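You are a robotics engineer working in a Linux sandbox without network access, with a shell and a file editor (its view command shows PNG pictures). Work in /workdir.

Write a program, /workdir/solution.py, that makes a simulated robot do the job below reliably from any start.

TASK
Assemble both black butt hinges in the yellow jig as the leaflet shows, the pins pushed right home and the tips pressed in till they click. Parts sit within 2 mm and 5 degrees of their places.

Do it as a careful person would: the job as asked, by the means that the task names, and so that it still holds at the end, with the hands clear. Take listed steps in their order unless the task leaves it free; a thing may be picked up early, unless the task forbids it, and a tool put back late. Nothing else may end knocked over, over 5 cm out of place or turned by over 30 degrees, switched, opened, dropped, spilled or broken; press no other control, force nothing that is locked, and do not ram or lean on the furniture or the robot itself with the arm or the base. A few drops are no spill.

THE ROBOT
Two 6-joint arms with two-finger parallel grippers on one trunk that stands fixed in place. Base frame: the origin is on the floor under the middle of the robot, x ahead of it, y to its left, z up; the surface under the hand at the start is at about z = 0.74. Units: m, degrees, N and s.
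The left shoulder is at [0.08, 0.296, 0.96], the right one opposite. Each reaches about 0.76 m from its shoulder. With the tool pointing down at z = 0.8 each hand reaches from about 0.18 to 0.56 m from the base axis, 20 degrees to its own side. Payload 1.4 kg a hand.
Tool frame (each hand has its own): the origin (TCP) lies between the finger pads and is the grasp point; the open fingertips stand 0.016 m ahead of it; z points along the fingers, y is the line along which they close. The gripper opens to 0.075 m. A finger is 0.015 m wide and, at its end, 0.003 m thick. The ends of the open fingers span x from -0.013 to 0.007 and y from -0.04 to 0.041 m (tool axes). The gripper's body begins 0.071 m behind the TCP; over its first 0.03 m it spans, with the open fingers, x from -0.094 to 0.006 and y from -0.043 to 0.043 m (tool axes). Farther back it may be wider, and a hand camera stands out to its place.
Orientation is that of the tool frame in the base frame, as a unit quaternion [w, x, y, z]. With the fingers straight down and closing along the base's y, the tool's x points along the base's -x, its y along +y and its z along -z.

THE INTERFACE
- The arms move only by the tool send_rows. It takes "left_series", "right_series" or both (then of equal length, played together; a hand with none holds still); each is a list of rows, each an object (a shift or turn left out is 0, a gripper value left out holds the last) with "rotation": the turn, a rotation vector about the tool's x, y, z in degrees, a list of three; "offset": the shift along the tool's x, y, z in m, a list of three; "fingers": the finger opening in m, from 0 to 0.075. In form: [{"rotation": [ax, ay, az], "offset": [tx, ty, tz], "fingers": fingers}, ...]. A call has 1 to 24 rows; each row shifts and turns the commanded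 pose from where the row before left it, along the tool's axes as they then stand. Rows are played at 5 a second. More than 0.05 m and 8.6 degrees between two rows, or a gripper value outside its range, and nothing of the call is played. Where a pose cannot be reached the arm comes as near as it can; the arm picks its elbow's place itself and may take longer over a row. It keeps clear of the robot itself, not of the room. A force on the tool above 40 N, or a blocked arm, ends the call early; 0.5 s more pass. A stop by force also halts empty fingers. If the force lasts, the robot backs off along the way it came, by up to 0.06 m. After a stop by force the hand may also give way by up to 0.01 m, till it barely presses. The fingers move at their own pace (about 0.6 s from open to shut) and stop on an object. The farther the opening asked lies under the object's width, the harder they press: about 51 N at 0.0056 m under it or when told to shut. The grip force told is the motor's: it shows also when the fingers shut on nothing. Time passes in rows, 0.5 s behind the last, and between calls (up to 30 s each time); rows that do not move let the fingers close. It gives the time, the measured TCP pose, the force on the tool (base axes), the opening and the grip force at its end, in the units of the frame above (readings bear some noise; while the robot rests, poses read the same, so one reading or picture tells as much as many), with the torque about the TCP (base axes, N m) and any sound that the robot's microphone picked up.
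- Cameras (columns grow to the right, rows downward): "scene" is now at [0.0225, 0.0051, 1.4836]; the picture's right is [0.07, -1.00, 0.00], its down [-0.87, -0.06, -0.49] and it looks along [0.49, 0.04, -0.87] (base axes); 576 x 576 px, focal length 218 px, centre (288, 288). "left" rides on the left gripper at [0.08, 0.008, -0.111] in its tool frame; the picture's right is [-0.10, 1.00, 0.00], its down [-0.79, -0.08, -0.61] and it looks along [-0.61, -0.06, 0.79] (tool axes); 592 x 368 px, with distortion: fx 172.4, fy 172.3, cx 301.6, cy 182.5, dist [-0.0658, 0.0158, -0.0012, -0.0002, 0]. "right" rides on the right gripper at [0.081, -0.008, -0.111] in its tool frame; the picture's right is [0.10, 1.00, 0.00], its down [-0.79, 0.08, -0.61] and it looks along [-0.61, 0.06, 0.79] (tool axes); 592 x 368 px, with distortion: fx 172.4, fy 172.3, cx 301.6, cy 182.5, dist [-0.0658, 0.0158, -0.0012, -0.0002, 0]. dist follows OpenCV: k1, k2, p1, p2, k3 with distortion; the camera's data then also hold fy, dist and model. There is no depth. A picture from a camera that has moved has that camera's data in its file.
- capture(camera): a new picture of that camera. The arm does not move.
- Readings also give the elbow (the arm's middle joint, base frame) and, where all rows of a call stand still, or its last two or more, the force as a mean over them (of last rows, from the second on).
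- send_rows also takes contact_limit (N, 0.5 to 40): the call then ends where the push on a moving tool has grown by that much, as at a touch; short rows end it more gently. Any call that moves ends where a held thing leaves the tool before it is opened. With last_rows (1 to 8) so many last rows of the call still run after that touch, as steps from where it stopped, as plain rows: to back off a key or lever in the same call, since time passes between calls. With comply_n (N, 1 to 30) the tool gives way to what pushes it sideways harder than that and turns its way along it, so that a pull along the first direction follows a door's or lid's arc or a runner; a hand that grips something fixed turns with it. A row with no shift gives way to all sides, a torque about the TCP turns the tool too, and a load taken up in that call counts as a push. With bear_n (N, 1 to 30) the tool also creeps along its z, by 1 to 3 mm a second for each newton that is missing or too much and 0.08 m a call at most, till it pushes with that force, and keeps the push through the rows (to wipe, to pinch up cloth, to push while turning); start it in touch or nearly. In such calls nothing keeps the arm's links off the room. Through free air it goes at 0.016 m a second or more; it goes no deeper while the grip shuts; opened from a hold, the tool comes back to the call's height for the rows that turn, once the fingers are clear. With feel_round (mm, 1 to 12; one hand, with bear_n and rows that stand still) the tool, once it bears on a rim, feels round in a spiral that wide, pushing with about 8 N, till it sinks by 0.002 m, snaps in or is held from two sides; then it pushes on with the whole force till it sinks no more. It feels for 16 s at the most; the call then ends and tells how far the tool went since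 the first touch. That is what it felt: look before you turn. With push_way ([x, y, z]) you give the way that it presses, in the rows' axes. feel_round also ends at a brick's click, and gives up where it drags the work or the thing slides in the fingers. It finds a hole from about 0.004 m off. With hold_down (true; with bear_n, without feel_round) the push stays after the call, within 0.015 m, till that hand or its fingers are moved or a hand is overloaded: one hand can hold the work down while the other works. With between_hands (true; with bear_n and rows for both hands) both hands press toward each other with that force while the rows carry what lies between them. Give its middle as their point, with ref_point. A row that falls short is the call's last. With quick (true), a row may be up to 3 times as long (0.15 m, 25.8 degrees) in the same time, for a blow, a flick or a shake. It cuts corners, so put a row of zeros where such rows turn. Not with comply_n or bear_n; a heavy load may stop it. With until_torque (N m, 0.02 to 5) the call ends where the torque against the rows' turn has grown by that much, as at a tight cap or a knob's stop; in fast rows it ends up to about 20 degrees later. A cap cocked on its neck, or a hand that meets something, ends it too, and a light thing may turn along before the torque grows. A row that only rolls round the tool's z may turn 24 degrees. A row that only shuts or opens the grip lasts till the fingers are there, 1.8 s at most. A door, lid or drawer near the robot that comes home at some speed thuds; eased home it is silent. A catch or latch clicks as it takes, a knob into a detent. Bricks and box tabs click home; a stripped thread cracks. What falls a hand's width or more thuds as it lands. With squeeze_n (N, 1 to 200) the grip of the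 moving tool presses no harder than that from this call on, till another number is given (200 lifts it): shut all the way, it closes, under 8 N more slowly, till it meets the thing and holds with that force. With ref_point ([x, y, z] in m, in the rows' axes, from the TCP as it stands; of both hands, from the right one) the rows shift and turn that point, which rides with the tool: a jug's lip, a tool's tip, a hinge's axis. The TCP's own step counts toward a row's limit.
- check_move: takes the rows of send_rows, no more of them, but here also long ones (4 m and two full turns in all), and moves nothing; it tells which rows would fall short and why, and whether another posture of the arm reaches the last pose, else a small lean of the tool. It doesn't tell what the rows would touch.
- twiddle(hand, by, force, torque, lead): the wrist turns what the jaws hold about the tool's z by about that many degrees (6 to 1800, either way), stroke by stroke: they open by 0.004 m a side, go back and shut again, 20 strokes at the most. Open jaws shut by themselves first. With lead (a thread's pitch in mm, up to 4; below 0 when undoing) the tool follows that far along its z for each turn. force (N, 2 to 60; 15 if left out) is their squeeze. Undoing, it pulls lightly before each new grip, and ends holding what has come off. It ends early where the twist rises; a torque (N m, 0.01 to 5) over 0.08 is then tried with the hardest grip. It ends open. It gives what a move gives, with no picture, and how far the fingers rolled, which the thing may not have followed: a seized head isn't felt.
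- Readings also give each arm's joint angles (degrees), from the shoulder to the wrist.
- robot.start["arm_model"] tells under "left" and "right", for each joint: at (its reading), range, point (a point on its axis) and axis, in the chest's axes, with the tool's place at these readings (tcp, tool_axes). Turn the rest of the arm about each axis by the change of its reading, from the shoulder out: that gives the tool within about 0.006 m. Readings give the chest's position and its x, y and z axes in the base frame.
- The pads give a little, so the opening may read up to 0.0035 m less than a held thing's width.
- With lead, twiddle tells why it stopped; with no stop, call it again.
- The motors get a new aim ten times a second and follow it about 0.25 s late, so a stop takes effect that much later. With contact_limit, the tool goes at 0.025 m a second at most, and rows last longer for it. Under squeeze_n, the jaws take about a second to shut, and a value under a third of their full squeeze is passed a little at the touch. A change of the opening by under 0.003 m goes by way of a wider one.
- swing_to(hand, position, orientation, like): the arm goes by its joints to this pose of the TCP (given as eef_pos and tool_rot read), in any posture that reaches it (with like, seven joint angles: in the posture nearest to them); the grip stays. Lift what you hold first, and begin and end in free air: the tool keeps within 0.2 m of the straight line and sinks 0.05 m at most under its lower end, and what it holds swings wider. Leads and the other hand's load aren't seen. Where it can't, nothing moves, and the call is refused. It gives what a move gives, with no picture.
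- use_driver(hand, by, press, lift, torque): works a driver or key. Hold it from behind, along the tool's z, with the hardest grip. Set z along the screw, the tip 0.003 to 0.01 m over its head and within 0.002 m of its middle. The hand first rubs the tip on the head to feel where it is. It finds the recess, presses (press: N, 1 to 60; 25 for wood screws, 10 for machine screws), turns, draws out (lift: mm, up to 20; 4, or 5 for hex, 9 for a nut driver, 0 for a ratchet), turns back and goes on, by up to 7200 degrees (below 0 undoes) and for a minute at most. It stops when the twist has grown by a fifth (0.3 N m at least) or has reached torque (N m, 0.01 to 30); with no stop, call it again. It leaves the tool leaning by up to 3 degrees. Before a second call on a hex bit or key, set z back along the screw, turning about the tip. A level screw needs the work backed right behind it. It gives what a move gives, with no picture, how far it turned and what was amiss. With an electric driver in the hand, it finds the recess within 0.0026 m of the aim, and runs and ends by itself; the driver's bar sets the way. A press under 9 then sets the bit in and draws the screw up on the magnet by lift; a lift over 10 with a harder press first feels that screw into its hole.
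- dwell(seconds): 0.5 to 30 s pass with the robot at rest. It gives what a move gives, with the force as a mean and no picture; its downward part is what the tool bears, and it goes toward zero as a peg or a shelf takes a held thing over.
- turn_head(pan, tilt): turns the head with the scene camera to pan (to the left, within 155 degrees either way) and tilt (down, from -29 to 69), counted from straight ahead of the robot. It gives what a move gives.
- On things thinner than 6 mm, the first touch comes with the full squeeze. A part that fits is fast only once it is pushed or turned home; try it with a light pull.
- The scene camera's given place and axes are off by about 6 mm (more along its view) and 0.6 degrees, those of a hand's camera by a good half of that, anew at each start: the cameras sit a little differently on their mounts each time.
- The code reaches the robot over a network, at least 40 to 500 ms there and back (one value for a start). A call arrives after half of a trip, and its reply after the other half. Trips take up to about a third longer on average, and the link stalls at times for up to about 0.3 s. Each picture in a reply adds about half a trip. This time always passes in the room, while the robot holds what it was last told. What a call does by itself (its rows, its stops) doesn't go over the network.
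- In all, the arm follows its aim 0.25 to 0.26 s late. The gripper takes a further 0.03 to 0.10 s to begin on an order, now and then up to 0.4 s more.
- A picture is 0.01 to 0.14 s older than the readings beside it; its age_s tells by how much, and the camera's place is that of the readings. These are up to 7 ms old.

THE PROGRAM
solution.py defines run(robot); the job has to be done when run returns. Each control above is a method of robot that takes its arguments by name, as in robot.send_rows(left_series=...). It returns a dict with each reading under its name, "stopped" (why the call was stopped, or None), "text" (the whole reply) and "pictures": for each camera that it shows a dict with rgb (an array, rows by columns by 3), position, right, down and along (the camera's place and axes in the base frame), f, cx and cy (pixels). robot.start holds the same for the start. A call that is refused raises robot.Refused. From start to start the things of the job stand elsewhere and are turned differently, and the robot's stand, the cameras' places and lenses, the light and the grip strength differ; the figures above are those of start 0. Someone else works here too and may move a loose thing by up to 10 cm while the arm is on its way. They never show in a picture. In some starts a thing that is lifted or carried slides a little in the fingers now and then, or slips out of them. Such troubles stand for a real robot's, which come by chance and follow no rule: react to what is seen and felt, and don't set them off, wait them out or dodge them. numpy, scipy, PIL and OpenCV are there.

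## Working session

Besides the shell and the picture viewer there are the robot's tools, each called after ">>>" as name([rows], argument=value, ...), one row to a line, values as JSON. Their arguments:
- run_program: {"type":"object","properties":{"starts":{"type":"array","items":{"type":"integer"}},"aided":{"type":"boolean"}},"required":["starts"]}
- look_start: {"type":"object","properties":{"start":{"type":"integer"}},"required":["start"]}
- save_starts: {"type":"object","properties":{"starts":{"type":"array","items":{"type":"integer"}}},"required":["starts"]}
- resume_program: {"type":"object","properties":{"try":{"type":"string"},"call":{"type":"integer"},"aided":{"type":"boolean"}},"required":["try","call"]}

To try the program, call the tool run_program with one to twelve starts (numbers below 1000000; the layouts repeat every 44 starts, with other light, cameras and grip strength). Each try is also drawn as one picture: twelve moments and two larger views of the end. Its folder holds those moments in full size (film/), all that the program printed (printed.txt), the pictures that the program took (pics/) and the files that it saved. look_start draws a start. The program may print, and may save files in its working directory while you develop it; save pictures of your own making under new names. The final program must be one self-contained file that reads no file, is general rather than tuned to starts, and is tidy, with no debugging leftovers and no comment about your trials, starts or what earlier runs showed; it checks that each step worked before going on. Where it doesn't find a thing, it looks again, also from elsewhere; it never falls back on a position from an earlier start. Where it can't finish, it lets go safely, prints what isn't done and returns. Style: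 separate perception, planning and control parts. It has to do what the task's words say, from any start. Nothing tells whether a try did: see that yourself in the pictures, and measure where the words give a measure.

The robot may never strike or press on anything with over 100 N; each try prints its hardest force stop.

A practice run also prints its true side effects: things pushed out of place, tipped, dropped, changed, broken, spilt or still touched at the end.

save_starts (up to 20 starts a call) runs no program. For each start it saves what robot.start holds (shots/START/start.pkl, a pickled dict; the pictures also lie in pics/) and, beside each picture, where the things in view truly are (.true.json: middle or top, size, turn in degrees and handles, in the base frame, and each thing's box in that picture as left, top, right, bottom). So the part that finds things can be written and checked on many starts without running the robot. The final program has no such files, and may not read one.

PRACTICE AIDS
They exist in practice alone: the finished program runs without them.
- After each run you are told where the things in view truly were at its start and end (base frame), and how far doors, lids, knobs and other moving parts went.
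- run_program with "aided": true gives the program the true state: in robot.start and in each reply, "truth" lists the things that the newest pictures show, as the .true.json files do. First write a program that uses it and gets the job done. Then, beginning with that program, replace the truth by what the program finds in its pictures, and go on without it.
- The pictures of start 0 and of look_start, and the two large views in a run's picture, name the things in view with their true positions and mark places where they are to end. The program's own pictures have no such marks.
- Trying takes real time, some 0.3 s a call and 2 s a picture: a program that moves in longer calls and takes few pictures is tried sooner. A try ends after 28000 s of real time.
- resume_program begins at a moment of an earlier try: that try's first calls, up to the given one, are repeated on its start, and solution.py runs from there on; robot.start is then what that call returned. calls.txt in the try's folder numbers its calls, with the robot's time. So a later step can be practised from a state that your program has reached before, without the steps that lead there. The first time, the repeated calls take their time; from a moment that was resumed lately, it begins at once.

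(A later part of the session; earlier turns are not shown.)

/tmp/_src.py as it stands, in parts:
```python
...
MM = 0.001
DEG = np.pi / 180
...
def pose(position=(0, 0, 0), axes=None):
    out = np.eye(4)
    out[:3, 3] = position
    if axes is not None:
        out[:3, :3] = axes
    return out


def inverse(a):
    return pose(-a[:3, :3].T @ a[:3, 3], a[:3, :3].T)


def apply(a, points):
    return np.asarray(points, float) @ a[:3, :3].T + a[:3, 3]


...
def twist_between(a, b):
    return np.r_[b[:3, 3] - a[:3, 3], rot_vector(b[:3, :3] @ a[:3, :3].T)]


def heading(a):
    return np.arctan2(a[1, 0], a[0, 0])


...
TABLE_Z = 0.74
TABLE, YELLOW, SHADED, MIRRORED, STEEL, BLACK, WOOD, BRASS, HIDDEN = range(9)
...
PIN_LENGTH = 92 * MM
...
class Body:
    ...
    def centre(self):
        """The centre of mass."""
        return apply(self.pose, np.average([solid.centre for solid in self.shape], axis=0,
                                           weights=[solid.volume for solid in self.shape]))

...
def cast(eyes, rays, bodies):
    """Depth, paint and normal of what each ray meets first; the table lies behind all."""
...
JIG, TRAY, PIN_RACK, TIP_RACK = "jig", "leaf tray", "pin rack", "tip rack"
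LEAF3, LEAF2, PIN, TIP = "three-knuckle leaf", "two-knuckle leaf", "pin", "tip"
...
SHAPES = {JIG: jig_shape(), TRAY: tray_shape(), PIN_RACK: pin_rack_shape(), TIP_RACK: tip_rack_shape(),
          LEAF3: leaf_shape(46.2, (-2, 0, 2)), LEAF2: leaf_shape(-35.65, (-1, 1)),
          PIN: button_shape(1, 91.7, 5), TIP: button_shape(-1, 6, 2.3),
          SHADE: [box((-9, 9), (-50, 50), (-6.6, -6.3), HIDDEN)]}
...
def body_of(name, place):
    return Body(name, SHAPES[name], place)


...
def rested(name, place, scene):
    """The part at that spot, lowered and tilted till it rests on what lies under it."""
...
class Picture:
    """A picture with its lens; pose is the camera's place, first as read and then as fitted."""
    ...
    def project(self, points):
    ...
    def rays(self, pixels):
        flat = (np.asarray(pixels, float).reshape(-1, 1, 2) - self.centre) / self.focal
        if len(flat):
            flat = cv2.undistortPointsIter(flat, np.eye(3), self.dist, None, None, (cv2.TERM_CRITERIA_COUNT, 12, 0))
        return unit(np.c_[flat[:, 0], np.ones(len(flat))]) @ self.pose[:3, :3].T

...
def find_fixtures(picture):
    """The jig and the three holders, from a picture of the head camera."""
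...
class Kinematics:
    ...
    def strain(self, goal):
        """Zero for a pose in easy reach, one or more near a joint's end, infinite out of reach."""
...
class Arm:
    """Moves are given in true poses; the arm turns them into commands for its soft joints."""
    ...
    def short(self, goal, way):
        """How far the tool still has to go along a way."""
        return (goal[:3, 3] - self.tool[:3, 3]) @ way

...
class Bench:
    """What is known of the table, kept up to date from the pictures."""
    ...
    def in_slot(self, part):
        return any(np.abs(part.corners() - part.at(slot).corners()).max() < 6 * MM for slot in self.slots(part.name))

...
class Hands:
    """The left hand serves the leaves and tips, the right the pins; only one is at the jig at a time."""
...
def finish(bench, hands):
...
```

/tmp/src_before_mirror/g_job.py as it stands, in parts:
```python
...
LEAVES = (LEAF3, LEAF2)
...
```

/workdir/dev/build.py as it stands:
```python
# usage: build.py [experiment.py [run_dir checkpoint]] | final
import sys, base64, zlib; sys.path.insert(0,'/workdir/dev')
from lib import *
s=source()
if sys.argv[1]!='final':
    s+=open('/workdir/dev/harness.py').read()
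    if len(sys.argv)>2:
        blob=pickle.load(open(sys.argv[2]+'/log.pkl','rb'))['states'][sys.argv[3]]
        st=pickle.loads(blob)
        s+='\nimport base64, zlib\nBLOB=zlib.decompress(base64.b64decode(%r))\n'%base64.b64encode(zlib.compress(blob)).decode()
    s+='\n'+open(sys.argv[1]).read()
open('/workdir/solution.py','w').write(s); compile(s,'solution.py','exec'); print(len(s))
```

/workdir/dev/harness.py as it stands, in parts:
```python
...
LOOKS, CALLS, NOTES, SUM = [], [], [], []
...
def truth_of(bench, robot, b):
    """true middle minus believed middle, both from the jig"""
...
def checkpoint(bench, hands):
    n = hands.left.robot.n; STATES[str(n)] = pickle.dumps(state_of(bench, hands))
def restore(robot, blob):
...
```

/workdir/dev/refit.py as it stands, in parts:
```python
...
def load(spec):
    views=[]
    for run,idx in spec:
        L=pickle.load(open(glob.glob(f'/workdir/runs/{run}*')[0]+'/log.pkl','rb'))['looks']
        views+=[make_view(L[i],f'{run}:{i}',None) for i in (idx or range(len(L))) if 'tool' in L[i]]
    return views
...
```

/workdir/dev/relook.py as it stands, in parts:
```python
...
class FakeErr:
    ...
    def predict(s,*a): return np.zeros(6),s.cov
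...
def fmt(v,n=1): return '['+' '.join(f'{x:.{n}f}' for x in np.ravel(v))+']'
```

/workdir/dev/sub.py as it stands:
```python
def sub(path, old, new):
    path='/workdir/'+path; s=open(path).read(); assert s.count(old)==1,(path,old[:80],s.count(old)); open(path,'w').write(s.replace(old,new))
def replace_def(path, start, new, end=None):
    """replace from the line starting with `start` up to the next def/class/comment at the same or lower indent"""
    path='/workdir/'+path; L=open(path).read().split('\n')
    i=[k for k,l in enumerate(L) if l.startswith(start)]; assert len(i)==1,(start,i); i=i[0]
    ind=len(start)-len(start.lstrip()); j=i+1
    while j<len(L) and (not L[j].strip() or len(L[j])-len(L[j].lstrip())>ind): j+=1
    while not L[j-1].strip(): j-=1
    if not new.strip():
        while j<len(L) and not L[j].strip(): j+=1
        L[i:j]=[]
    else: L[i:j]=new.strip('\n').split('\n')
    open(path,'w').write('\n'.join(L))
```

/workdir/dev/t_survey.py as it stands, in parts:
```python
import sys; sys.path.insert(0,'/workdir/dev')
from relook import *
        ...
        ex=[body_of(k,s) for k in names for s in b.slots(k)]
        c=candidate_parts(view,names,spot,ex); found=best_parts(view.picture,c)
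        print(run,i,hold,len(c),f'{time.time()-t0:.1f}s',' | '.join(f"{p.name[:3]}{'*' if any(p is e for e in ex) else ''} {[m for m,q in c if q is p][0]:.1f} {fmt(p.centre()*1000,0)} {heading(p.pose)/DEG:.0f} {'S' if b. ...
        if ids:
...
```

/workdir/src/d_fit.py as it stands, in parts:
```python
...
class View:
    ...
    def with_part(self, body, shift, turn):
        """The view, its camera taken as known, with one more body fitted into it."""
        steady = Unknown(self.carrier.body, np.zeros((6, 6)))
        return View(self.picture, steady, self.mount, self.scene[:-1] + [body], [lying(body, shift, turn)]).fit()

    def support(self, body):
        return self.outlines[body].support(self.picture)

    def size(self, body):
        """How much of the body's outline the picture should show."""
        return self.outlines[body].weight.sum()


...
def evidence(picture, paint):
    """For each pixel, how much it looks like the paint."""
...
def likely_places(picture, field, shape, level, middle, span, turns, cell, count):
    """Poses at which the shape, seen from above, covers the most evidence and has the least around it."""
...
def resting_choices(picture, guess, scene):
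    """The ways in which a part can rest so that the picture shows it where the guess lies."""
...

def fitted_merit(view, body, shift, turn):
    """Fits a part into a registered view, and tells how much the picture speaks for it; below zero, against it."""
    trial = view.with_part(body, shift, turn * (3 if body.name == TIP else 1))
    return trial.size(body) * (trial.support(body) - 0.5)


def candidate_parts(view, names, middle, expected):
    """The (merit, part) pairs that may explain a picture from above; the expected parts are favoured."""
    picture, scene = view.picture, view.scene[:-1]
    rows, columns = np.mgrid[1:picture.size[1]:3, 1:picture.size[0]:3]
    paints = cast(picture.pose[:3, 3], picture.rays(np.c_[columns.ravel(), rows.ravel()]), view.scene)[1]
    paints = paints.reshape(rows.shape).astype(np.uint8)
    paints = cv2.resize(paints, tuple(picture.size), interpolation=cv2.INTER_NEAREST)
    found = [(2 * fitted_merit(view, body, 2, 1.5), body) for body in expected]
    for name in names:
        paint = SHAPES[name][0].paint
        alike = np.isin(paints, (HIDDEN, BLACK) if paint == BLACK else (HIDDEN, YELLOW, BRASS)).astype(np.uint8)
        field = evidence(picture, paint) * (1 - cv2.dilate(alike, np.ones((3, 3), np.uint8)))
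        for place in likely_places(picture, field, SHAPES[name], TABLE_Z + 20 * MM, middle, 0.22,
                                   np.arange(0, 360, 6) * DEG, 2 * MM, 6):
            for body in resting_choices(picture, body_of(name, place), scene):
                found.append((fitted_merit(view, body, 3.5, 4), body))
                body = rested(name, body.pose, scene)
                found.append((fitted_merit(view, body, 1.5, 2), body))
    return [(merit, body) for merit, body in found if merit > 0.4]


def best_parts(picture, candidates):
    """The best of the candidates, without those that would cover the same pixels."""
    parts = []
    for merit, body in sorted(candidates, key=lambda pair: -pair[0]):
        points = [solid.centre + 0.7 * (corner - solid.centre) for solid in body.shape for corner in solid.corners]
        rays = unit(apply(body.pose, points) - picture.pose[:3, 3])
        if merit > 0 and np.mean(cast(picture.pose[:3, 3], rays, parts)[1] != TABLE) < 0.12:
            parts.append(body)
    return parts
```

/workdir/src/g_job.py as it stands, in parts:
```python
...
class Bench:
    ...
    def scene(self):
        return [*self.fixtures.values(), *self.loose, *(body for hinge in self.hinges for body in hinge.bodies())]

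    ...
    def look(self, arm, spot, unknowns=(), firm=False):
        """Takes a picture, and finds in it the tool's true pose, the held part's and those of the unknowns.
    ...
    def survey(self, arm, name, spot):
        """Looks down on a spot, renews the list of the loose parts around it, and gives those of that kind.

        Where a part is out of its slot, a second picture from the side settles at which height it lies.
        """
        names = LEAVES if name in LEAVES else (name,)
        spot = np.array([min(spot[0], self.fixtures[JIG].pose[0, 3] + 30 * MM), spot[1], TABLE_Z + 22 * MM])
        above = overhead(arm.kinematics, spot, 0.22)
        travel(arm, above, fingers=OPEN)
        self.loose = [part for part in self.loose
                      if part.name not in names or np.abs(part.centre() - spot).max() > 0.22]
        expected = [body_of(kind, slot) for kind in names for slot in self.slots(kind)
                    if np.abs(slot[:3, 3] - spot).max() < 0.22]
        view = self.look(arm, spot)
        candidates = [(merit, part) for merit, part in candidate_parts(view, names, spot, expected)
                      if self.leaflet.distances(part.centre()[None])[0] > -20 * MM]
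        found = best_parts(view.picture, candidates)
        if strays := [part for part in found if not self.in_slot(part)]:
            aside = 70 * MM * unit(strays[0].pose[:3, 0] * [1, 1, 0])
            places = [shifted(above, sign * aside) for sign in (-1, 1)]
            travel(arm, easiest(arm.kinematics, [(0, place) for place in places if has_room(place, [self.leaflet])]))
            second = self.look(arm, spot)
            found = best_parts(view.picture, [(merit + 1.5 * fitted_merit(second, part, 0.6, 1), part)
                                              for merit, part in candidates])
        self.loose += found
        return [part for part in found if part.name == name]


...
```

View /tmp/a.png

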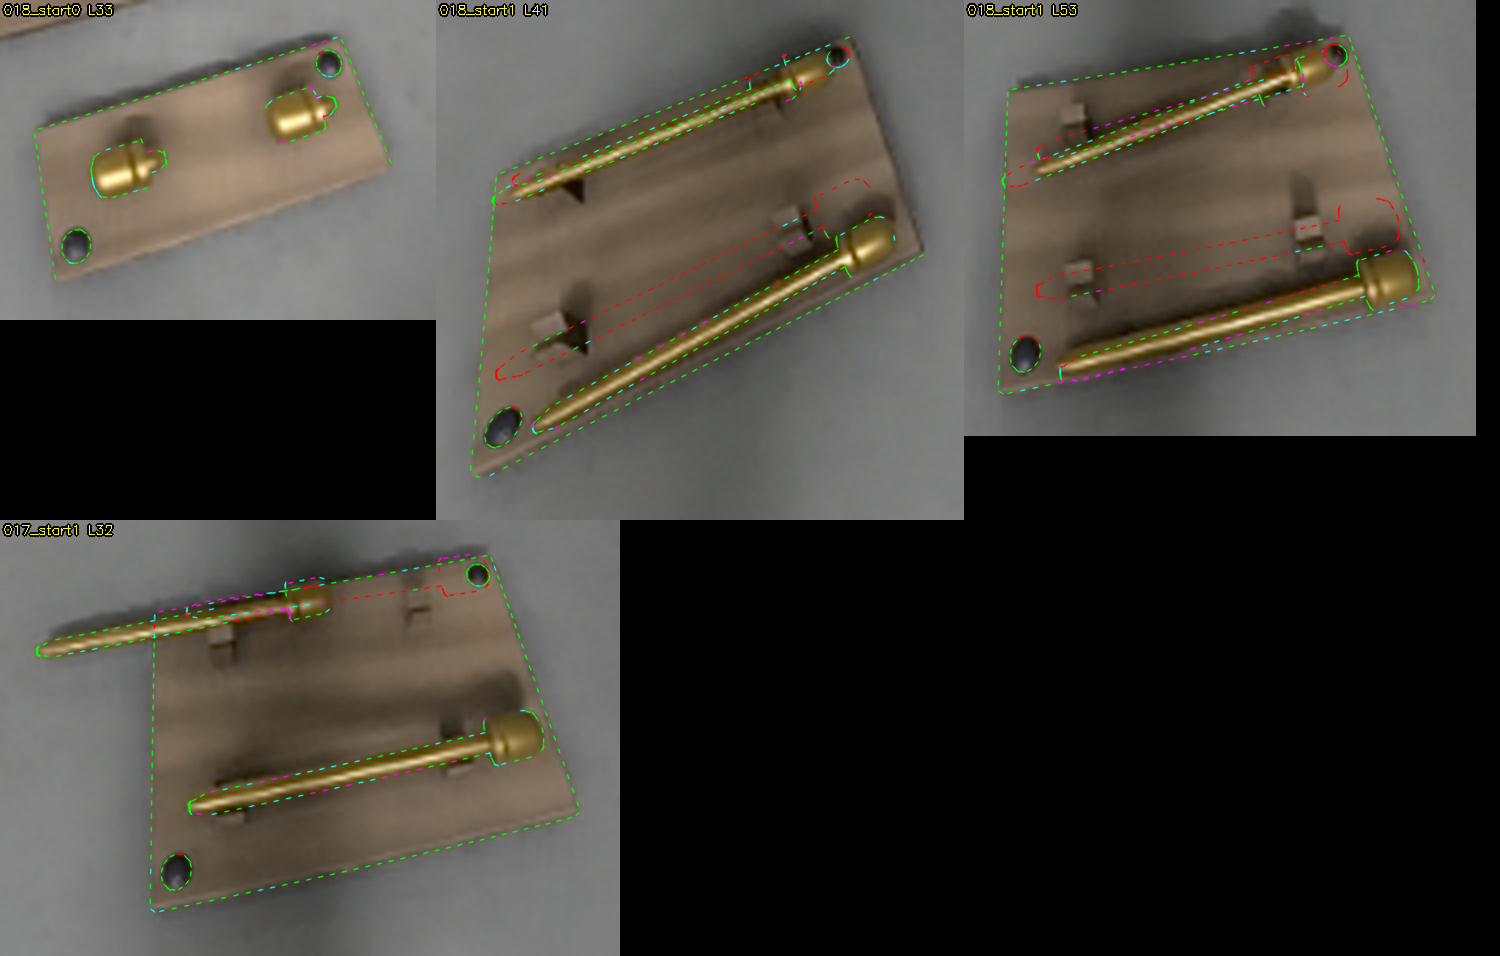

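```bash
cd /workdir && cat > /tmp/ed3.py <<'EOF'
import sys; sys.path.insert(0,'/workdir/dev')
from sub import *
F='src/d_fit.py'
replace_def(F,'def fitted_merit(','')
replace_def(F,'def best_parts(','')
replace_def(F,'def candidate_parts(','''
class PartSearch:
    """Looks for loose parts of one paint in a view whose camera is registered."""

    def __init__(self, view, paint):
        self.view, self.picture, self.scene = view, view.picture, view.scene[:-1]
        rows, columns = np.mgrid[1:self.picture.size[1]:3, 1:self.picture.size[0]:3]
        paints = cast(self.picture.pose[:3, 3], self.picture.rays(np.c_[columns.ravel(), rows.ravel()]), view.scene)[1]
        alike = np.isin(paints, (HIDDEN, BLACK) if paint == BLACK else (HIDDEN, YELLOW, BRASS)).reshape(rows.shape)
        alike = cv2.resize(alike.astype(np.uint8), tuple(self.picture.size), interpolation=cv2.INTER_NEAREST)
        self.open = cv2.dilate(alike, np.ones((3, 3), np.uint8)) == 0
        self.field = evidence(self.picture, paint) * self.open

    def silhouette(self, body):
        mask = np.zeros(self.field.shape, np.uint8)
        for solid in body.shape:
            pixels = self.picture.project(apply(body.pose, solid.corners))
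            cv2.fillConvexPoly(mask, cv2.convexHull(np.round(16 * pixels).astype(np.int32)), 1, cv2.LINE_8, 4)
        return mask > 0

    def merit(self, body, shift, turn):
        """Fits a part into the view; tells how much its edges and its area speak for it, or against it."""
        trial = self.view.with_part(body, shift, turn * (3 if body.name == TIP else 1))
        area = self.silhouette(body) & self.open
        return trial.size(body) * (trial.support(body) + self.field[area].sum() / max(area.sum(), 1) - 1)

    def candidates(self, names, middle, expected):
        """The (merit, part) pairs that may explain the picture; the expected parts are favoured."""
        found = [(1.5 * self.merit(body, 2, 1.5), body) for body in expected]
        for name in names:
            for place in likely_places(self.picture, self.field, SHAPES[name], TABLE_Z + 20 * MM, middle, 0.22,
                                       np.arange(0, 360, 6) * DEG, 2 * MM, 6):
                for body in resting_choices(self.picture, body_of(name, place), self.scene):
                    found.append((self.merit(body, 3.5, 4), body))
                    body = rested(name, body.pose, self.scene)
                    found.append((self.merit(body, 1.5, 2), body))
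        return [(merit, body) for merit, body in found if merit > 0]

    def best(self, candidates):
        """The best of the candidates, without those that would cover the same pixels."""
        parts, taken = [], np.zeros(self.field.shape, bool)
        for merit, body in sorted(candidates, key=lambda pair: -pair[0]):
            area = self.silhouette(body)
            if merit > (12 if body.name in LEAVES else 1) and taken[area].mean() < 0.25:
                parts.append(body)
                taken |= area
        return parts
''')
J='src/g_job.py'
sub(J,'''        view = self.look(arm, spot)
        candidates = [(merit, part) for merit, part in candidate_parts(view, names, spot, expected)''','''        paint = SHAPES[name][0].paint
        search = PartSearch(self.look(arm, spot), paint)
        candidates = [(merit, part) for merit, part in search.candidates(names, spot, expected)''')
sub(J,"found = best_parts(view.picture, candidates)","found = search.best(candidates)")
sub(J,'''            second = self.look(arm, spot)
            found = best_parts(view.picture, [(merit + 1.5 * fitted_merit(second, part, 0.6, 1), part)
                                              for merit, part in candidates])''','''            second = PartSearch(self.look(arm, spot), paint)
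            found = search.best([(merit + 1.5 * second.merit(part, 0.6, 1), part) for merit, part in candidates])''')
sub('dev/t_survey.py',"c=candidate_parts(view,names,spot,ex); found=best_parts(view.picture,c)","S=PartSearch(view,SHAPES[names[0]][0].paint); c=S.candidates(names,spot,ex); found=S.best(c)")
sub('dev/t_survey.py',"{[m for m,q in c if q is p][0]:.1f}","{[m for m,q in c if q is p][0]:.1f} c{S.field[S.silhouette(p)&S.open].mean():.2f}")
EOF
python3 /tmp/ed3.py; python3 dev/t_survey.py 018_start0 018_start1 017_start0 017_start1 019_start0
```

```text
018_start0 0 leaf tray 24 2.2s thr* 63.7 c0.87 [481 380 761] 1 S | thr* 61.9 c0.87 [482 246 761] 1 S | two* 52.5 c0.92 [404 379 761] 1 S | two* 49.3 c0.94 [405 245 761] 0 S
018_start0 9 leaf tray 17 2.9s two* 98.4 c0.95 [404 246 761] 1 S | two* 86.5 c0.94 [403 379 761] 1 S | thr* 78.5 c0.87 [481 380 761] 1 S
018_start0 21 pin rack 8 1.5s pin* 30.0 c0.57 [477 -330 764] -0 S | pin* 29.0 c0.61 [429 -330 764] 1 S
018_start0 33 tip rack 6 1.0s tip* 13.1 c0.69 [307 282 763] -0 S | tip* 6.0 c0.66 [308 227 763] 2 S
018_start0 42 tip rack 5 1.1s tip* 7.0 c0.74 [308 228 763] 7 S
018_start0 43 tip rack 11 1.1s tip* 8.4 c0.72 [308 228 763] 5 S | tip 1.5 c0.58 [296 234 754] -122 stray
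018_start0 44 tip rack 11 0.9s tip 6.0 c0.85 [305 230 763] -131 stray
018_start0 45 tip rack 11 1.0s tip 6.2 c0.75 [297 233 754] -7 stray | tip 4.9 c0.80 [306 229 765] 11 stray
018_start0 46 tip rack 9 0.7s tip 6.3 c0.76 [297 232 754] -5 stray | tip* 5.2 c0.73 [309 228 763] 1 S
018_start0 49 tip rack 5 1.0s tip* 10.3 c0.73 [307 229 763] 6 S
018_start0 50 tip rack 11 0.8s tip 4.3 c0.78 [307 228 763] 15 S | tip 1.9 c0.77 [298 230 754] -156 stray
018_start0 51 tip rack 7 0.7s tip 11.0 c0.75 [297 232 754] -5 stray | tip* 4.2 c0.61 [310 229 763] 0 S
018_start0 52 tip rack 8 0.8s tip 7.0 c0.76 [297 232 754] -7 stray | tip* 4.5 c0.70 [309 228 763] 2 S
018_start0 55 leaf tray 24 2.4s thr* 79.0 c0.89 [481 380 761] 1 S | two* 74.4 c0.95 [404 379 761] 0 S
018_start1 0 leaf tray 24 2.4s thr* 79.2 c0.89 [496 297 761] 1 S | two* 65.1 c0.91 [419 297 761] 1 S | two* 64.0 c0.93 [420 162 761] 0 S | thr* 42.4 c0.84 [497 163 761] 1 S
018_start1 9 leaf tray 23 2.0s thr* 62.9 c0.89 [496 297 761] 0 S | two* 57.2 c0.93 [420 162 761] 0 S | two 44.7 c0.92 [419 296 761] 1 S
018_start1 21 leaf tray 23 2.1s two* 72.4 c0.93 [421 160 761] 1 S | thr* 56.0 c0.89 [496 297 761] 0 S | two* 42.0 c0.91 [419 297 761] 1 S
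018_start1 35 pin rack 15 1.3s pin* 52.7 c0.76 [439 -430 764] 2 S | pin* 49.4 c0.78 [487 -430 764] 1 S
018_start1 39 pin rack 9 1.1s pin* 35.1 c0.75 [485 -430 764] 1 S | pin 7.3 c0.68 [424 -434 753] 2 stray
018_start1 40 pin rack 7 1.0s pin* 5.5 c0.61 [490 -430 764] 0 S | pin 3.9 c0.72 [424 -433 753] 1 stray
018_start1 41 pin rack 6 0.9s pin 38.8 c0.78 [425 -432 751] 3 stray | pin 15.6 c0.77 [495 -429 753] 0 stray
018_start1 45 pin rack 12 1.2s pin* 39.9 c0.79 [487 -430 764] 1 S | pin 23.8 c0.81 [424 -434 752] 3 stray
018_start1 53 pin rack 9 1.1s pin 22.2 c0.74 [424 -434 752] 4 stray | pin 8.7 c0.62 [484 -413 761] 8 stray
018_start1 85 leaf tray 21 1.9s thr* 78.3 c0.90 [496 297 761] 0 S | two* 58.2 c0.92 [419 297 761] 1 S
018_start1 94 leaf tray 12 1.9s two* 38.3 c0.92 [419 297 761] 0 S
018_start1 110 leaf tray 11 2.0s two* 63.5 c0.92 [422 296 761] 1 S
018_start1 120 leaf tray 11 2.0s two* 61.6 c0.92 [419 295 761] 1 S
018_start1 132 tip rack 0 0.3s 
017_start0 0 leaf tray 26 1.7s thr* 61.1 c0.87 [484 247 761] 1 S | thr* 56.1 c0.87 [481 380 761] 1 S | two* 54.1 c0.93 [404 379 761] 1 S | two* 50.7 c0.94 [407 245 761] 1 S
017_start0 10 tip rack 0 0.3s 
017_start0 18 tip rack 0 0.2s 
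017_start0 34 tip rack 0 0.2s 
017_start1 0 leaf tray 24 1.7s thr* 78.7 c0.89 [496 297 761] 0 S | two* 69.3 c0.93 [420 163 761] 0 S | two* 63.8 c0.92 [419 297 761] 1 S | thr* 48.0 c0.84 [497 164 761] 1 S
017_start1 4 tip rack 0 0.2s 
017_start1 5 leaf tray 23 1.7s thr* 79.0 c0.89 [496 297 761] 0 S | two* 73.5 c0.93 [420 163 761] 0 S | two* 60.7 c0.92 [419 297 761] 1 S
017_start1 15 leaf tray 20 1.7s two* 61.7 c0.93 [420 162 761] 0 S | two* 40.8 c0.92 [419 296 761] 1 S | thr 36.0 c0.87 [502 37 751] 18 stray
017_start1 25 pin rack 17 1.1s pin* 53.0 c0.77 [439 -431 764] 1 S | pin* 36.1 c0.76 [487 -430 764] 1 S
017_start1 29 pin rack 10 1.2s pin* 83.4 c0.85 [439 -431 764] 0 S | pin 26.8 c0.75 [500 -375 752] -1 stray
017_start1 32 pin rack 11 1.2s pin* 51.8 c0.79 [439 -431 764] 1 S | pin 6.1 c0.61 [500 -375 752] 1 stray
017_start1 56 pin rack 10 1.3s pin* 48.6 c0.79 [439 -431 764] 1 S
019_start0 0 tip rack 9 0.9s tip* 10.2 c0.68 [307 282 763] 0 S | tip* 9.5 c0.67 [309 227 763] 1 S
```

```bash
cd /workdir && cat > dev/full.py <<'EOF'
_run, _feed, _head_gap, _press, _sway, _plan, _survey, _point, _for_part = run, Arm.feed, head_gap, Arm.press, Arm.sway, plan_transfer, Bench.survey, with_point_seen, Hands.for_part
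MAXT = 8
class Abort(Exception): pass
def feed(self, goal, way, till, slack, steer):
    n = self.robot.n; ok = _feed(self, goal, way, till, slack, steer)
    say(f'   feed {ok} c{n}-{self.robot.n} short {self.short(goal, way) / MM:.1f} till {till / MM:.1f} miss', fmt(twist_between(goal, self.tool) * U), 'F', fmt(self.force), 'lead', fmt(twist_between(self.reading, self.command) * U, 0))
    if not ok and self.short(goal, way) > till + 2.5 * MM: SUM.append(f'{self.short(goal, way) / MM:.0f}!')
    return ok
def trace(self, n, goal):
    err = self.error.predict(self.angles, self.travel)[0]; out = []
    for c in CALLS[n:]:
        r = c[3]
        if f'{self.name}_eef_pos' in r:
            out.append(fmt((np.array(r[f'{self.name}_eef_pos']) + err[:3] - goal[:3, 3]) * 1000) + 'F' + fmt(r[f'{self.name}_force'], 0) + (str(r.get('heard') or '')))
            if r.get('heard'): SUM.append(f'{r["heard"]}{abs(r[self.name + "_force"][1]):.0f}')
    return ' '.join(out)
def press(self, goal, *a, **k):
    n = len(CALLS); ok = _press(self, goal, *a, **k); say('   press', ok, trace(self, n, goal)); SUM.append('P'); return ok
def sway(self, goal, *a, **k):
    n = len(CALLS); ok = _sway(self, goal, *a, **k); say('   sway', ok, trace(self, n, goal)); SUM.append('sway' + '-+'[int(ok)]); return ok
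def head_gap(*a):
    g = _head_gap(*a); say(f'   gap {g / MM:.2f}'); SUM.append(f'g{g / MM:.1f}'); return g
def with_point_seen(picture, pin, across):
    p = _point(picture, pin, across); say('   point', fmt((apply(p, PIN_LENGTH * Y) - apply(pin.pose, PIN_LENGTH * Y)) * 1000)); return p
def plan_transfer(kin, sides, part, seat, obstacles):
    t0 = time.process_time(); plan = _plan(kin, sides, part, seat, obstacles)
    if not plan: say('   no plan', sides); SUM.append('noplan'); return plan
    grip, arrival = plan; z = grip[:3, 2]; z2 = (inverse(seat) @ arrival @ grip)[:3, 2]
    t = f'(s{np.arcsin(abs(z[1])) / DEG:.0f} l{np.arctan2(z[0], -z[2]) / DEG:.0f}>{np.arctan2(z2[0], -z2[2]) / DEG:.0f})'
    say('   plan', t, sides, 'grip', fmt(grip[:3, 3] * 1000), f'strain {kin.strain(part.pose @ grip):.1f} {kin.strain(arrival @ grip):.1f} {time.process_time() - t0:.1f}s'); return plan
def survey(self, arm, name, point):
    t0 = time.process_time(); parts = _survey(self, arm, name, point)
    for b in parts:
        say('   see', b.name, fmt(b.centre() * 1000), 'yaw', round(heading(b.pose) / DEG, 1), 'tilt', round(np.arccos(min(b.pose[2, 2], 1)) / DEG, 1), self.in_slot(b), truth_of(self, arm.robot, b), f'{time.process_time() - t0:.1f}s')
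        if not self.in_slot(b): SUM.append('stray')
    if not parts: SUM.append('none')
    return parts
def for_part(self, name):
    checkpoint(self.bench, self); say(f'=== {name} c{self.left.robot.n} t={self.left.robot.t}'); SUM.append('|' + {LEAF3: '3', LEAF2: '2'}.get(name, name[0]))
    if sum(s.startswith('<') for s in SUM) > MAXT or self.left.robot.n > 1300: raise Abort()
    return _for_part(self, name)
_print = print
def say(*a): NOTES.append(' '.join(map(str, a)))
def print(*a):
    say('>>', *a); t = ' '.join(map(str, a))
    if 'left the tool' in t: t = 'SLIP' if not t.startswith('   !!') else '   **'
    SUM.append('<' + t[-300:].split('leaf: ')[-1].split('pin: ')[-1].split('tip: ')[-1] + '>') if not t.startswith(('   **', '   !!')) else None
Arm.feed, Arm.press, Arm.sway, Bench.survey, Hands.for_part = feed, press, sway, survey, for_part
@guarded
def _go(robot):
    try:
        if 'BLOB' in globals(): finish(*restore(robot, BLOB))
        else: _run(robot)
    except Abort: SUM.append('ABORT')
def run(robot):
    _go(robot); open('notes.txt', 'w').write('\n'.join(NOTES) + '\n'); _print(' '.join(SUM), f'calls={len(CALLS)} t={CALLS[-1][3].get("t")}')
EOF
cat > dev/t_fix.py <<'EOF'
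import sys; sys.path.insert(0,'/workdir/dev')
from relook import *
import glob
for d in sorted(glob.glob('/workdir/runs/01[789]*'))+sorted(glob.glob('/workdir/runs/0[2-9]*')):
    pass
for s in range(0,48,3):
    st=pickle.load(open(f'/workdir/shots/{s}/start.pkl','rb'))
    try:
        f=find_fixtures(Picture(st['pictures']['scene'])); j=f[JIG].pose[:2,3]
        print(s,fmt(j*1000,0),*[fmt((f[k].pose[:2,3]-j)*1000,0) for k in (TRAY,PIN_RACK,TIP_RACK)])
    except Trouble as t: print(s,t)
EOF
python3 dev/t_fix.py; python3 dev/build.py dev/full.py
```

```text
0 the leaf tray is not to be seen
3 [463 24] [5 299] [6 -332] [-135 238]
6 the jig is not to be seen
9 the jig is not to be seen
12 [402 -68] [3 306] [6 -336] [-139 242]
15 the jig is not to be seen
18 [449 -33] [5 297] [4 -332] [-135 239]
21 the jig is not to be seen
24 the jig is not to be seen
27 the jig is not to be seen
30 the jig is not to be seen
33 the jig is not to be seen
36 the jig is not to be seen
39 [409 -111] [6 300] [6 -331] [-134 239]
42 the leaf tray is not to be seen
45 [443 -64] [6 298] [5 -330] [-133 238]
95496
```

>>> run_program(starts=[0,17,39], aided=true)

```text
start 0: the program ran to its end; ended at 547 s after 462 calls; force stops 0; side effects: none; picture: runs/020_start0/film.png
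truly, at the start (base frame, m): three-knuckle leaf middle [0.497, 0.397, 0.764], turned 8.0 degrees; two-knuckle leaf middle [0.414, 0.397, 0.764], turned 179.0 degrees; button-head pin middle [0.431, -0.302, 0.764], turned 10.0 degrees; three-knuckle leaf middle [0.497, 0.263, 0.764], turned 8.0 degrees; two-knuckle leaf middle [0.414, 0.263, 0.764], turned 179.0 degrees; button-head pin middle [0.479, -0.302, 0.764], turned 10.0 degrees; button tip middle [0.315, 0.296, 0.763], turned 90.0 degrees; button tip middle [0.315, 0.24, 0.763], turned 90.0 degrees; leaflet middle [0.72, 0.146, 0.873], turned -89.0 degrees
truly, at the end (base frame, m): three-knuckle leaf middle [0.404, 0.03, 0.77], turned 6.0 degrees; two-knuckle leaf middle [0.37, 0.03, 0.77], turned -178.0 degrees; button-head pin middle [0.505, 0.017, 0.77], turned 4.0 degrees; three-knuckle leaf middle [0.524, 0.03, 0.77], turned -13.0 degrees; two-knuckle leaf middle [0.49, 0.03, 0.77], turned -180.0 degrees; button-head pin middle [0.385, 0.017, 0.77], turned 6.0 degrees; button tip middle [0.384, 0.085, 0.77], turned 176.0 degrees; button tip middle [0.504, 0.085, 0.77], turned 39.0 degrees; leaflet middle [0.72, 0.146, 0.873], turned -89.0 degrees
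|3 |2 |p P g0.3 |t snap11 P g-0.8 |3 |2 13! sway+ |p <SLIP> |p 89! P g-0.1 |t snap10 P g-1.1 |t g-1.2 |t g-1.0 |p g0.9 |p g0.7 <Both hinges are assembled.> calls=462 t=547.3

start 17: the program ran to its end; ended at 120 s after 79 calls; force stops 0; side effects: none; picture: runs/020_start17/film.png
truly, at the start (base frame, m): three-knuckle leaf middle [0.597, 0.247, 0.764], turned 8.0 degrees; two-knuckle leaf middle [0.514, 0.247, 0.764], turned 179.0 degrees; button-head pin middle [0.531, -0.452, 0.764], turned 10.0 degrees; three-knuckle leaf middle [0.581, 0.113, 0.764], turned 9.0 degrees; two-knuckle leaf middle [0.514, 0.113, 0.764], turned 179.0 degrees; button-head pin middle [0.579, -0.452, 0.764], turned 10.0 degrees; button tip middle [0.415, 0.146, 0.763], turned 90.0 degrees; button tip middle [0.415, 0.09, 0.763], turned 90.0 degrees
truly, at the end (base frame, m): three-knuckle leaf middle [0.597, 0.247, 0.764], turned 8.0 degrees; two-knuckle leaf middle [0.514, 0.247, 0.764], turned 179.0 degrees; button-head pin middle [0.531, -0.452, 0.764], turned 10.0 degrees; three-knuckle leaf middle [0.612, -0.111, 0.775], turned -180.0 degrees; two-knuckle leaf middle [0.514, 0.113, 0.764], turned 180.0 degrees; button-head pin middle [0.579, -0.452, 0.764], turned 10.0 degrees; button tip middle [0.415, 0.146, 0.763], turned 90.0 degrees; button tip middle [0.415, 0.09, 0.763], turned 90.0 degrees; leaflet middle [0.772, -0.238, 0.873], turned -103.0 degrees
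|3 stray <something is in the left hand's way> <putting back: something is in the left hand's way> 45! |3 <the jig is not where the left camera should see it> <the left arm stopped in row 2 (left hand): the arm was blocked; the commanded pose is now the measured one> <a place is out of the arm's reach> stray <something is in the left hand's way> |3 <a pose is out of the left arm's reach> stray <something is in the left hand's way> |3 <a pose is out of the left arm's reach> stray <something is in the left hand's way> |3 ABORT calls=79 t=120.2

start 39: the program ran to its end; ended at 839 s after 670 calls; force stops 0; side effects: none; picture: runs/020_start39/film.png
truly, at the start (base frame, m): three-knuckle leaf middle [0.447, 0.247, 0.764], turned 8.0 degrees; two-knuckle leaf middle [0.364, 0.247, 0.764], turned 179.0 degrees; button-head pin middle [0.381, -0.452, 0.764], turned 10.0 degrees; three-knuckle leaf middle [0.447, 0.113, 0.764], turned 8.0 degrees; two-knuckle leaf middle [0.364, 0.113, 0.764], turned 179.0 degrees; button-head pin middle [0.429, -0.452, 0.764], turned 10.0 degrees; button tip middle [0.265, 0.146, 0.763], turned 90.0 degrees; button tip middle [0.265, 0.09, 0.763], turned 90.0 degrees; leaflet middle [0.637, 0.01, 0.873], turned -81.0 degrees
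truly, at the end (base frame, m): three-knuckle leaf middle [0.286, 0.03, 0.755], turned -72.0 degrees; three-knuckle leaf middle [0.474, -0.12, 0.77], turned 5.0 degrees; two-knuckle leaf middle [0.252, 0.029, 0.755], turned -118.0 degrees; button-head pin middle [0.429, -0.452, 0.764], turned 10.0 degrees; button tip middle [0.265, 0.146, 0.763], turned 90.0 degrees; button tip middle [0.265, 0.087, 0.764], turned -73.0 degrees; leaflet middle [0.637, 0.01, 0.873], turned -81.0 degrees
|3 |2 11! sway+ <the two-knuckle leaf does not lie flat in its nest> |2 stray slid2mm7d@L25 13! sway- 13! sway+ 12! sway- 12! sway- 12! sway- <the two-knuckle leaf does not go into its place> |2 10! sway+ <the two-knuckle leaf does not lie flat in its nest> |2 none stray <the fingers did not close on the two-knuckle leaf> |2 stray <the fingers did not close on the two-knuckle leaf> |2 stray <the fingers did not close on the two-knuckle leaf> |2 stray <the fingers did not close on the two-knuckle leaf> |3 |2 stray <SLIP> |2 stray slid3mm4d@L96 12! sway+ |p 89! 88! P g-0.1 |t <the left arm stopped in row 5 (left hand): the arm was blocked; the commanded pose is now the measured one> slid2mm0d@L130 |t ABORT calls=670 t=838.5
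```

```bash
cd /workdir; cut -c1-260 runs/020_start17/notes.txt
```

```text
=== three-knuckle leaf c5 t=3.0
L0 c7 survey l surprise[-9.6 2.6 4.2 -1.8 -3.3 4.1] sup 0.94/196 0.1s
L1 c9 survey l surprise[-1.6 1.4 -0.3 -0.4 -0.1 0.2] sup 0.85/197 0.1s
   see three-knuckle leaf [585.4 254.0 761.2] yaw 0.4 tilt 0.0 True  TRUE[47 367 24] err[-0.4 1.3 0.5] tilt90 z[0.758, 0.771] 3.0s
   see three-knuckle leaf [570.1 120.1 761.2] yaw 0.6 tilt 0.0 False  TRUE[31 233 24] err[-0.2 1.5 0.5] tilt90 z[0.758, 0.771] 3.0s
   plan (s40 l32>32) [1] grip [-5.6 5.7 8.9] strain 0.0 0.4 0.8s
L2 c11 take l surprise[-5.2 3.4 1.9 -0.4 -0.6 -0.2] sup 0.97/249 0.66/77 moved[0.5 0.4 -0.0 0.0 0.0 0.2] TRUE[31 233 24] err[0.4 1.9 0.5] tilt90 z[0.758, 0.771] 0.1s
L3 c13 take l surprise[-0.5 -0.5 -0.3 0.2 0.2 -0.3] sup 0.81/247 0.85/55 moved[-0.1 -0.1 -0.0 0.0 0.0 0.1] TRUE[31 233 24] err[0.3 1.9 0.5] tilt90 z[0.758, 0.771] 0.2s
L4 c16 take l surprise[-0.1 1.6 -0.5 -0.1 -0.1 0.2] sup 0.67/234 0.77/64 moved[-0.2 -0.5 -0.0 0.0 0.0 -0.0] TRUE[31 233 24] err[0.1 1.4 0.5] tilt90 z[0.758, 0.771] 0.2s
L5 c23 take l surprise[-0.5 0.4 -1.0 -0.0 0.2 0.2] sup 0.99/214 0.78/60 slid[-0.1 -1.4 -0.0 0.1 0.7 0.0] TRUE[31 233 59] err[0.4 1.1 0.5] tilt90 z[0.792, 0.807] 0.2s
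L6 c26 approaches l surprise[-6.6 3.8 -4.9 0.1 0.2 -0.4] sup 0.82/901 0.95/61 slid[-0.0 -0.0 -0.0 -0.0 0.2 -0.3] injig[-6.6 5.2 24.4 0.6 0.4 -0.7] TRUE[68 6 55] err[0.0 -1.1 -0.2] tilt90 z[0.788, 0.802] 0.6s
L7 c31 approaches l surprise[-3.6 2.0 -6.4 0.4 0.6 -0.1] sup 0.83/866 0.95/58 slid[-0.1 -0.0 -0.0 -0.0 -0.0 -0.1] injig[-5.0 2.3 13.8 0.2 0.3 -0.0] TRUE[70 3 44] err[-0.4 -0.7 0.2] tilt90 z[0.778, 0.791] 0.4s
>> far hinge, three-knuckle leaf: something is in the left hand's way
>> putting back: something is in the left hand's way
   feed False c35-39 short 44.5 till 20.0 miss [4.2 -2.8 44.5 -0.9 -1.4 -0.2] F [-1.1 0.7 0.5] lead [0 -2 -0 -0 -0 -0]
=== three-knuckle leaf c42 t=54.6
>> three-knuckle leaf: the jig is not where the left camera should see it
>>    !! call 47 stopped: stopped in row 2 (left hand): the arm was blocked; the commanded pose is now the measured one
>> three-knuckle leaf: the left arm stopped in row 2 (left hand): the arm was blocked; the commanded pose is now the measured one
>> three-knuckle leaf: a place is out of the arm's reach
L9 c51 survey l surprise[0.2 -0.7 -0.8 -0.1 0.0 -0.1] sup 0.60/552 0.3s
L10 c54 survey l surprise[0.1 -1.4 -1.1 0.0 0.0 -0.2] sup 0.68/437 0.4s
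   see three-knuckle leaf [603.0 -105.9 771.3] yaw -0.1 tilt 12.4 False  TRUE[62 9 35] err[0.0 -0.7 0.2] tilt90 z[0.762, 0.788] 4.4s
   plan (s40 l32>32) [1] grip [-5.6 5.7 8.9] strain 0.0 0.4 0.9s
>> far hinge, three-knuckle leaf: something is in the left hand's way
=== three-knuckle leaf c59 t=82.6
>> three-knuckle leaf: a pose is out of the left arm's reach
L11 c61 survey l surprise[-2.3 -1.6 0.5 -0.1 -0.1 -0.3] sup 0.80/670 0.3s
L12 c63 survey l surprise[-0.2 0.5 1.9 0.0 -0.0 -0.1] sup 0.69/530 0.2s
   see three-knuckle leaf [602.5 -105.7 771.5] yaw -0.4 tilt 12.8 False  TRUE[62 9 35] err[-0.6 -0.5 0.4] tilt90 z[0.762, 0.788] 3.7s
   plan (s40 l32>32) [1] grip [-5.6 5.7 8.9] strain 0.0 0.4 1.0s
>> far hinge, three-knuckle leaf: something is in the left hand's way
=== three-knuckle leaf c68 t=100.0
>> three-knuckle leaf: a pose is out of the left arm's reach
L13 c71 survey l surprise[0.2 -0.2 0.6 -0.2 0.1 -0.1] sup 0.80/661 0.3s
L14 c74 survey l surprise[0.2 -0.3 0.3 -0.0 -0.2 0.1] sup 0.65/522 0.3s
   see three-knuckle leaf [601.4 -104.6 772.4] yaw 0.2 tilt 12.3 False  TRUE[62 9 35] err[-1.7 0.6 1.2] tilt90 z[0.762, 0.788] 4.6s
   plan (s40 l32>32) [1] grip [-5.6 5.7 8.9] strain 0.0 0.4 1.2s
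>> far hinge, three-knuckle leaf: something is in the left hand's way
=== three-knuckle leaf c79 t=120.2
```

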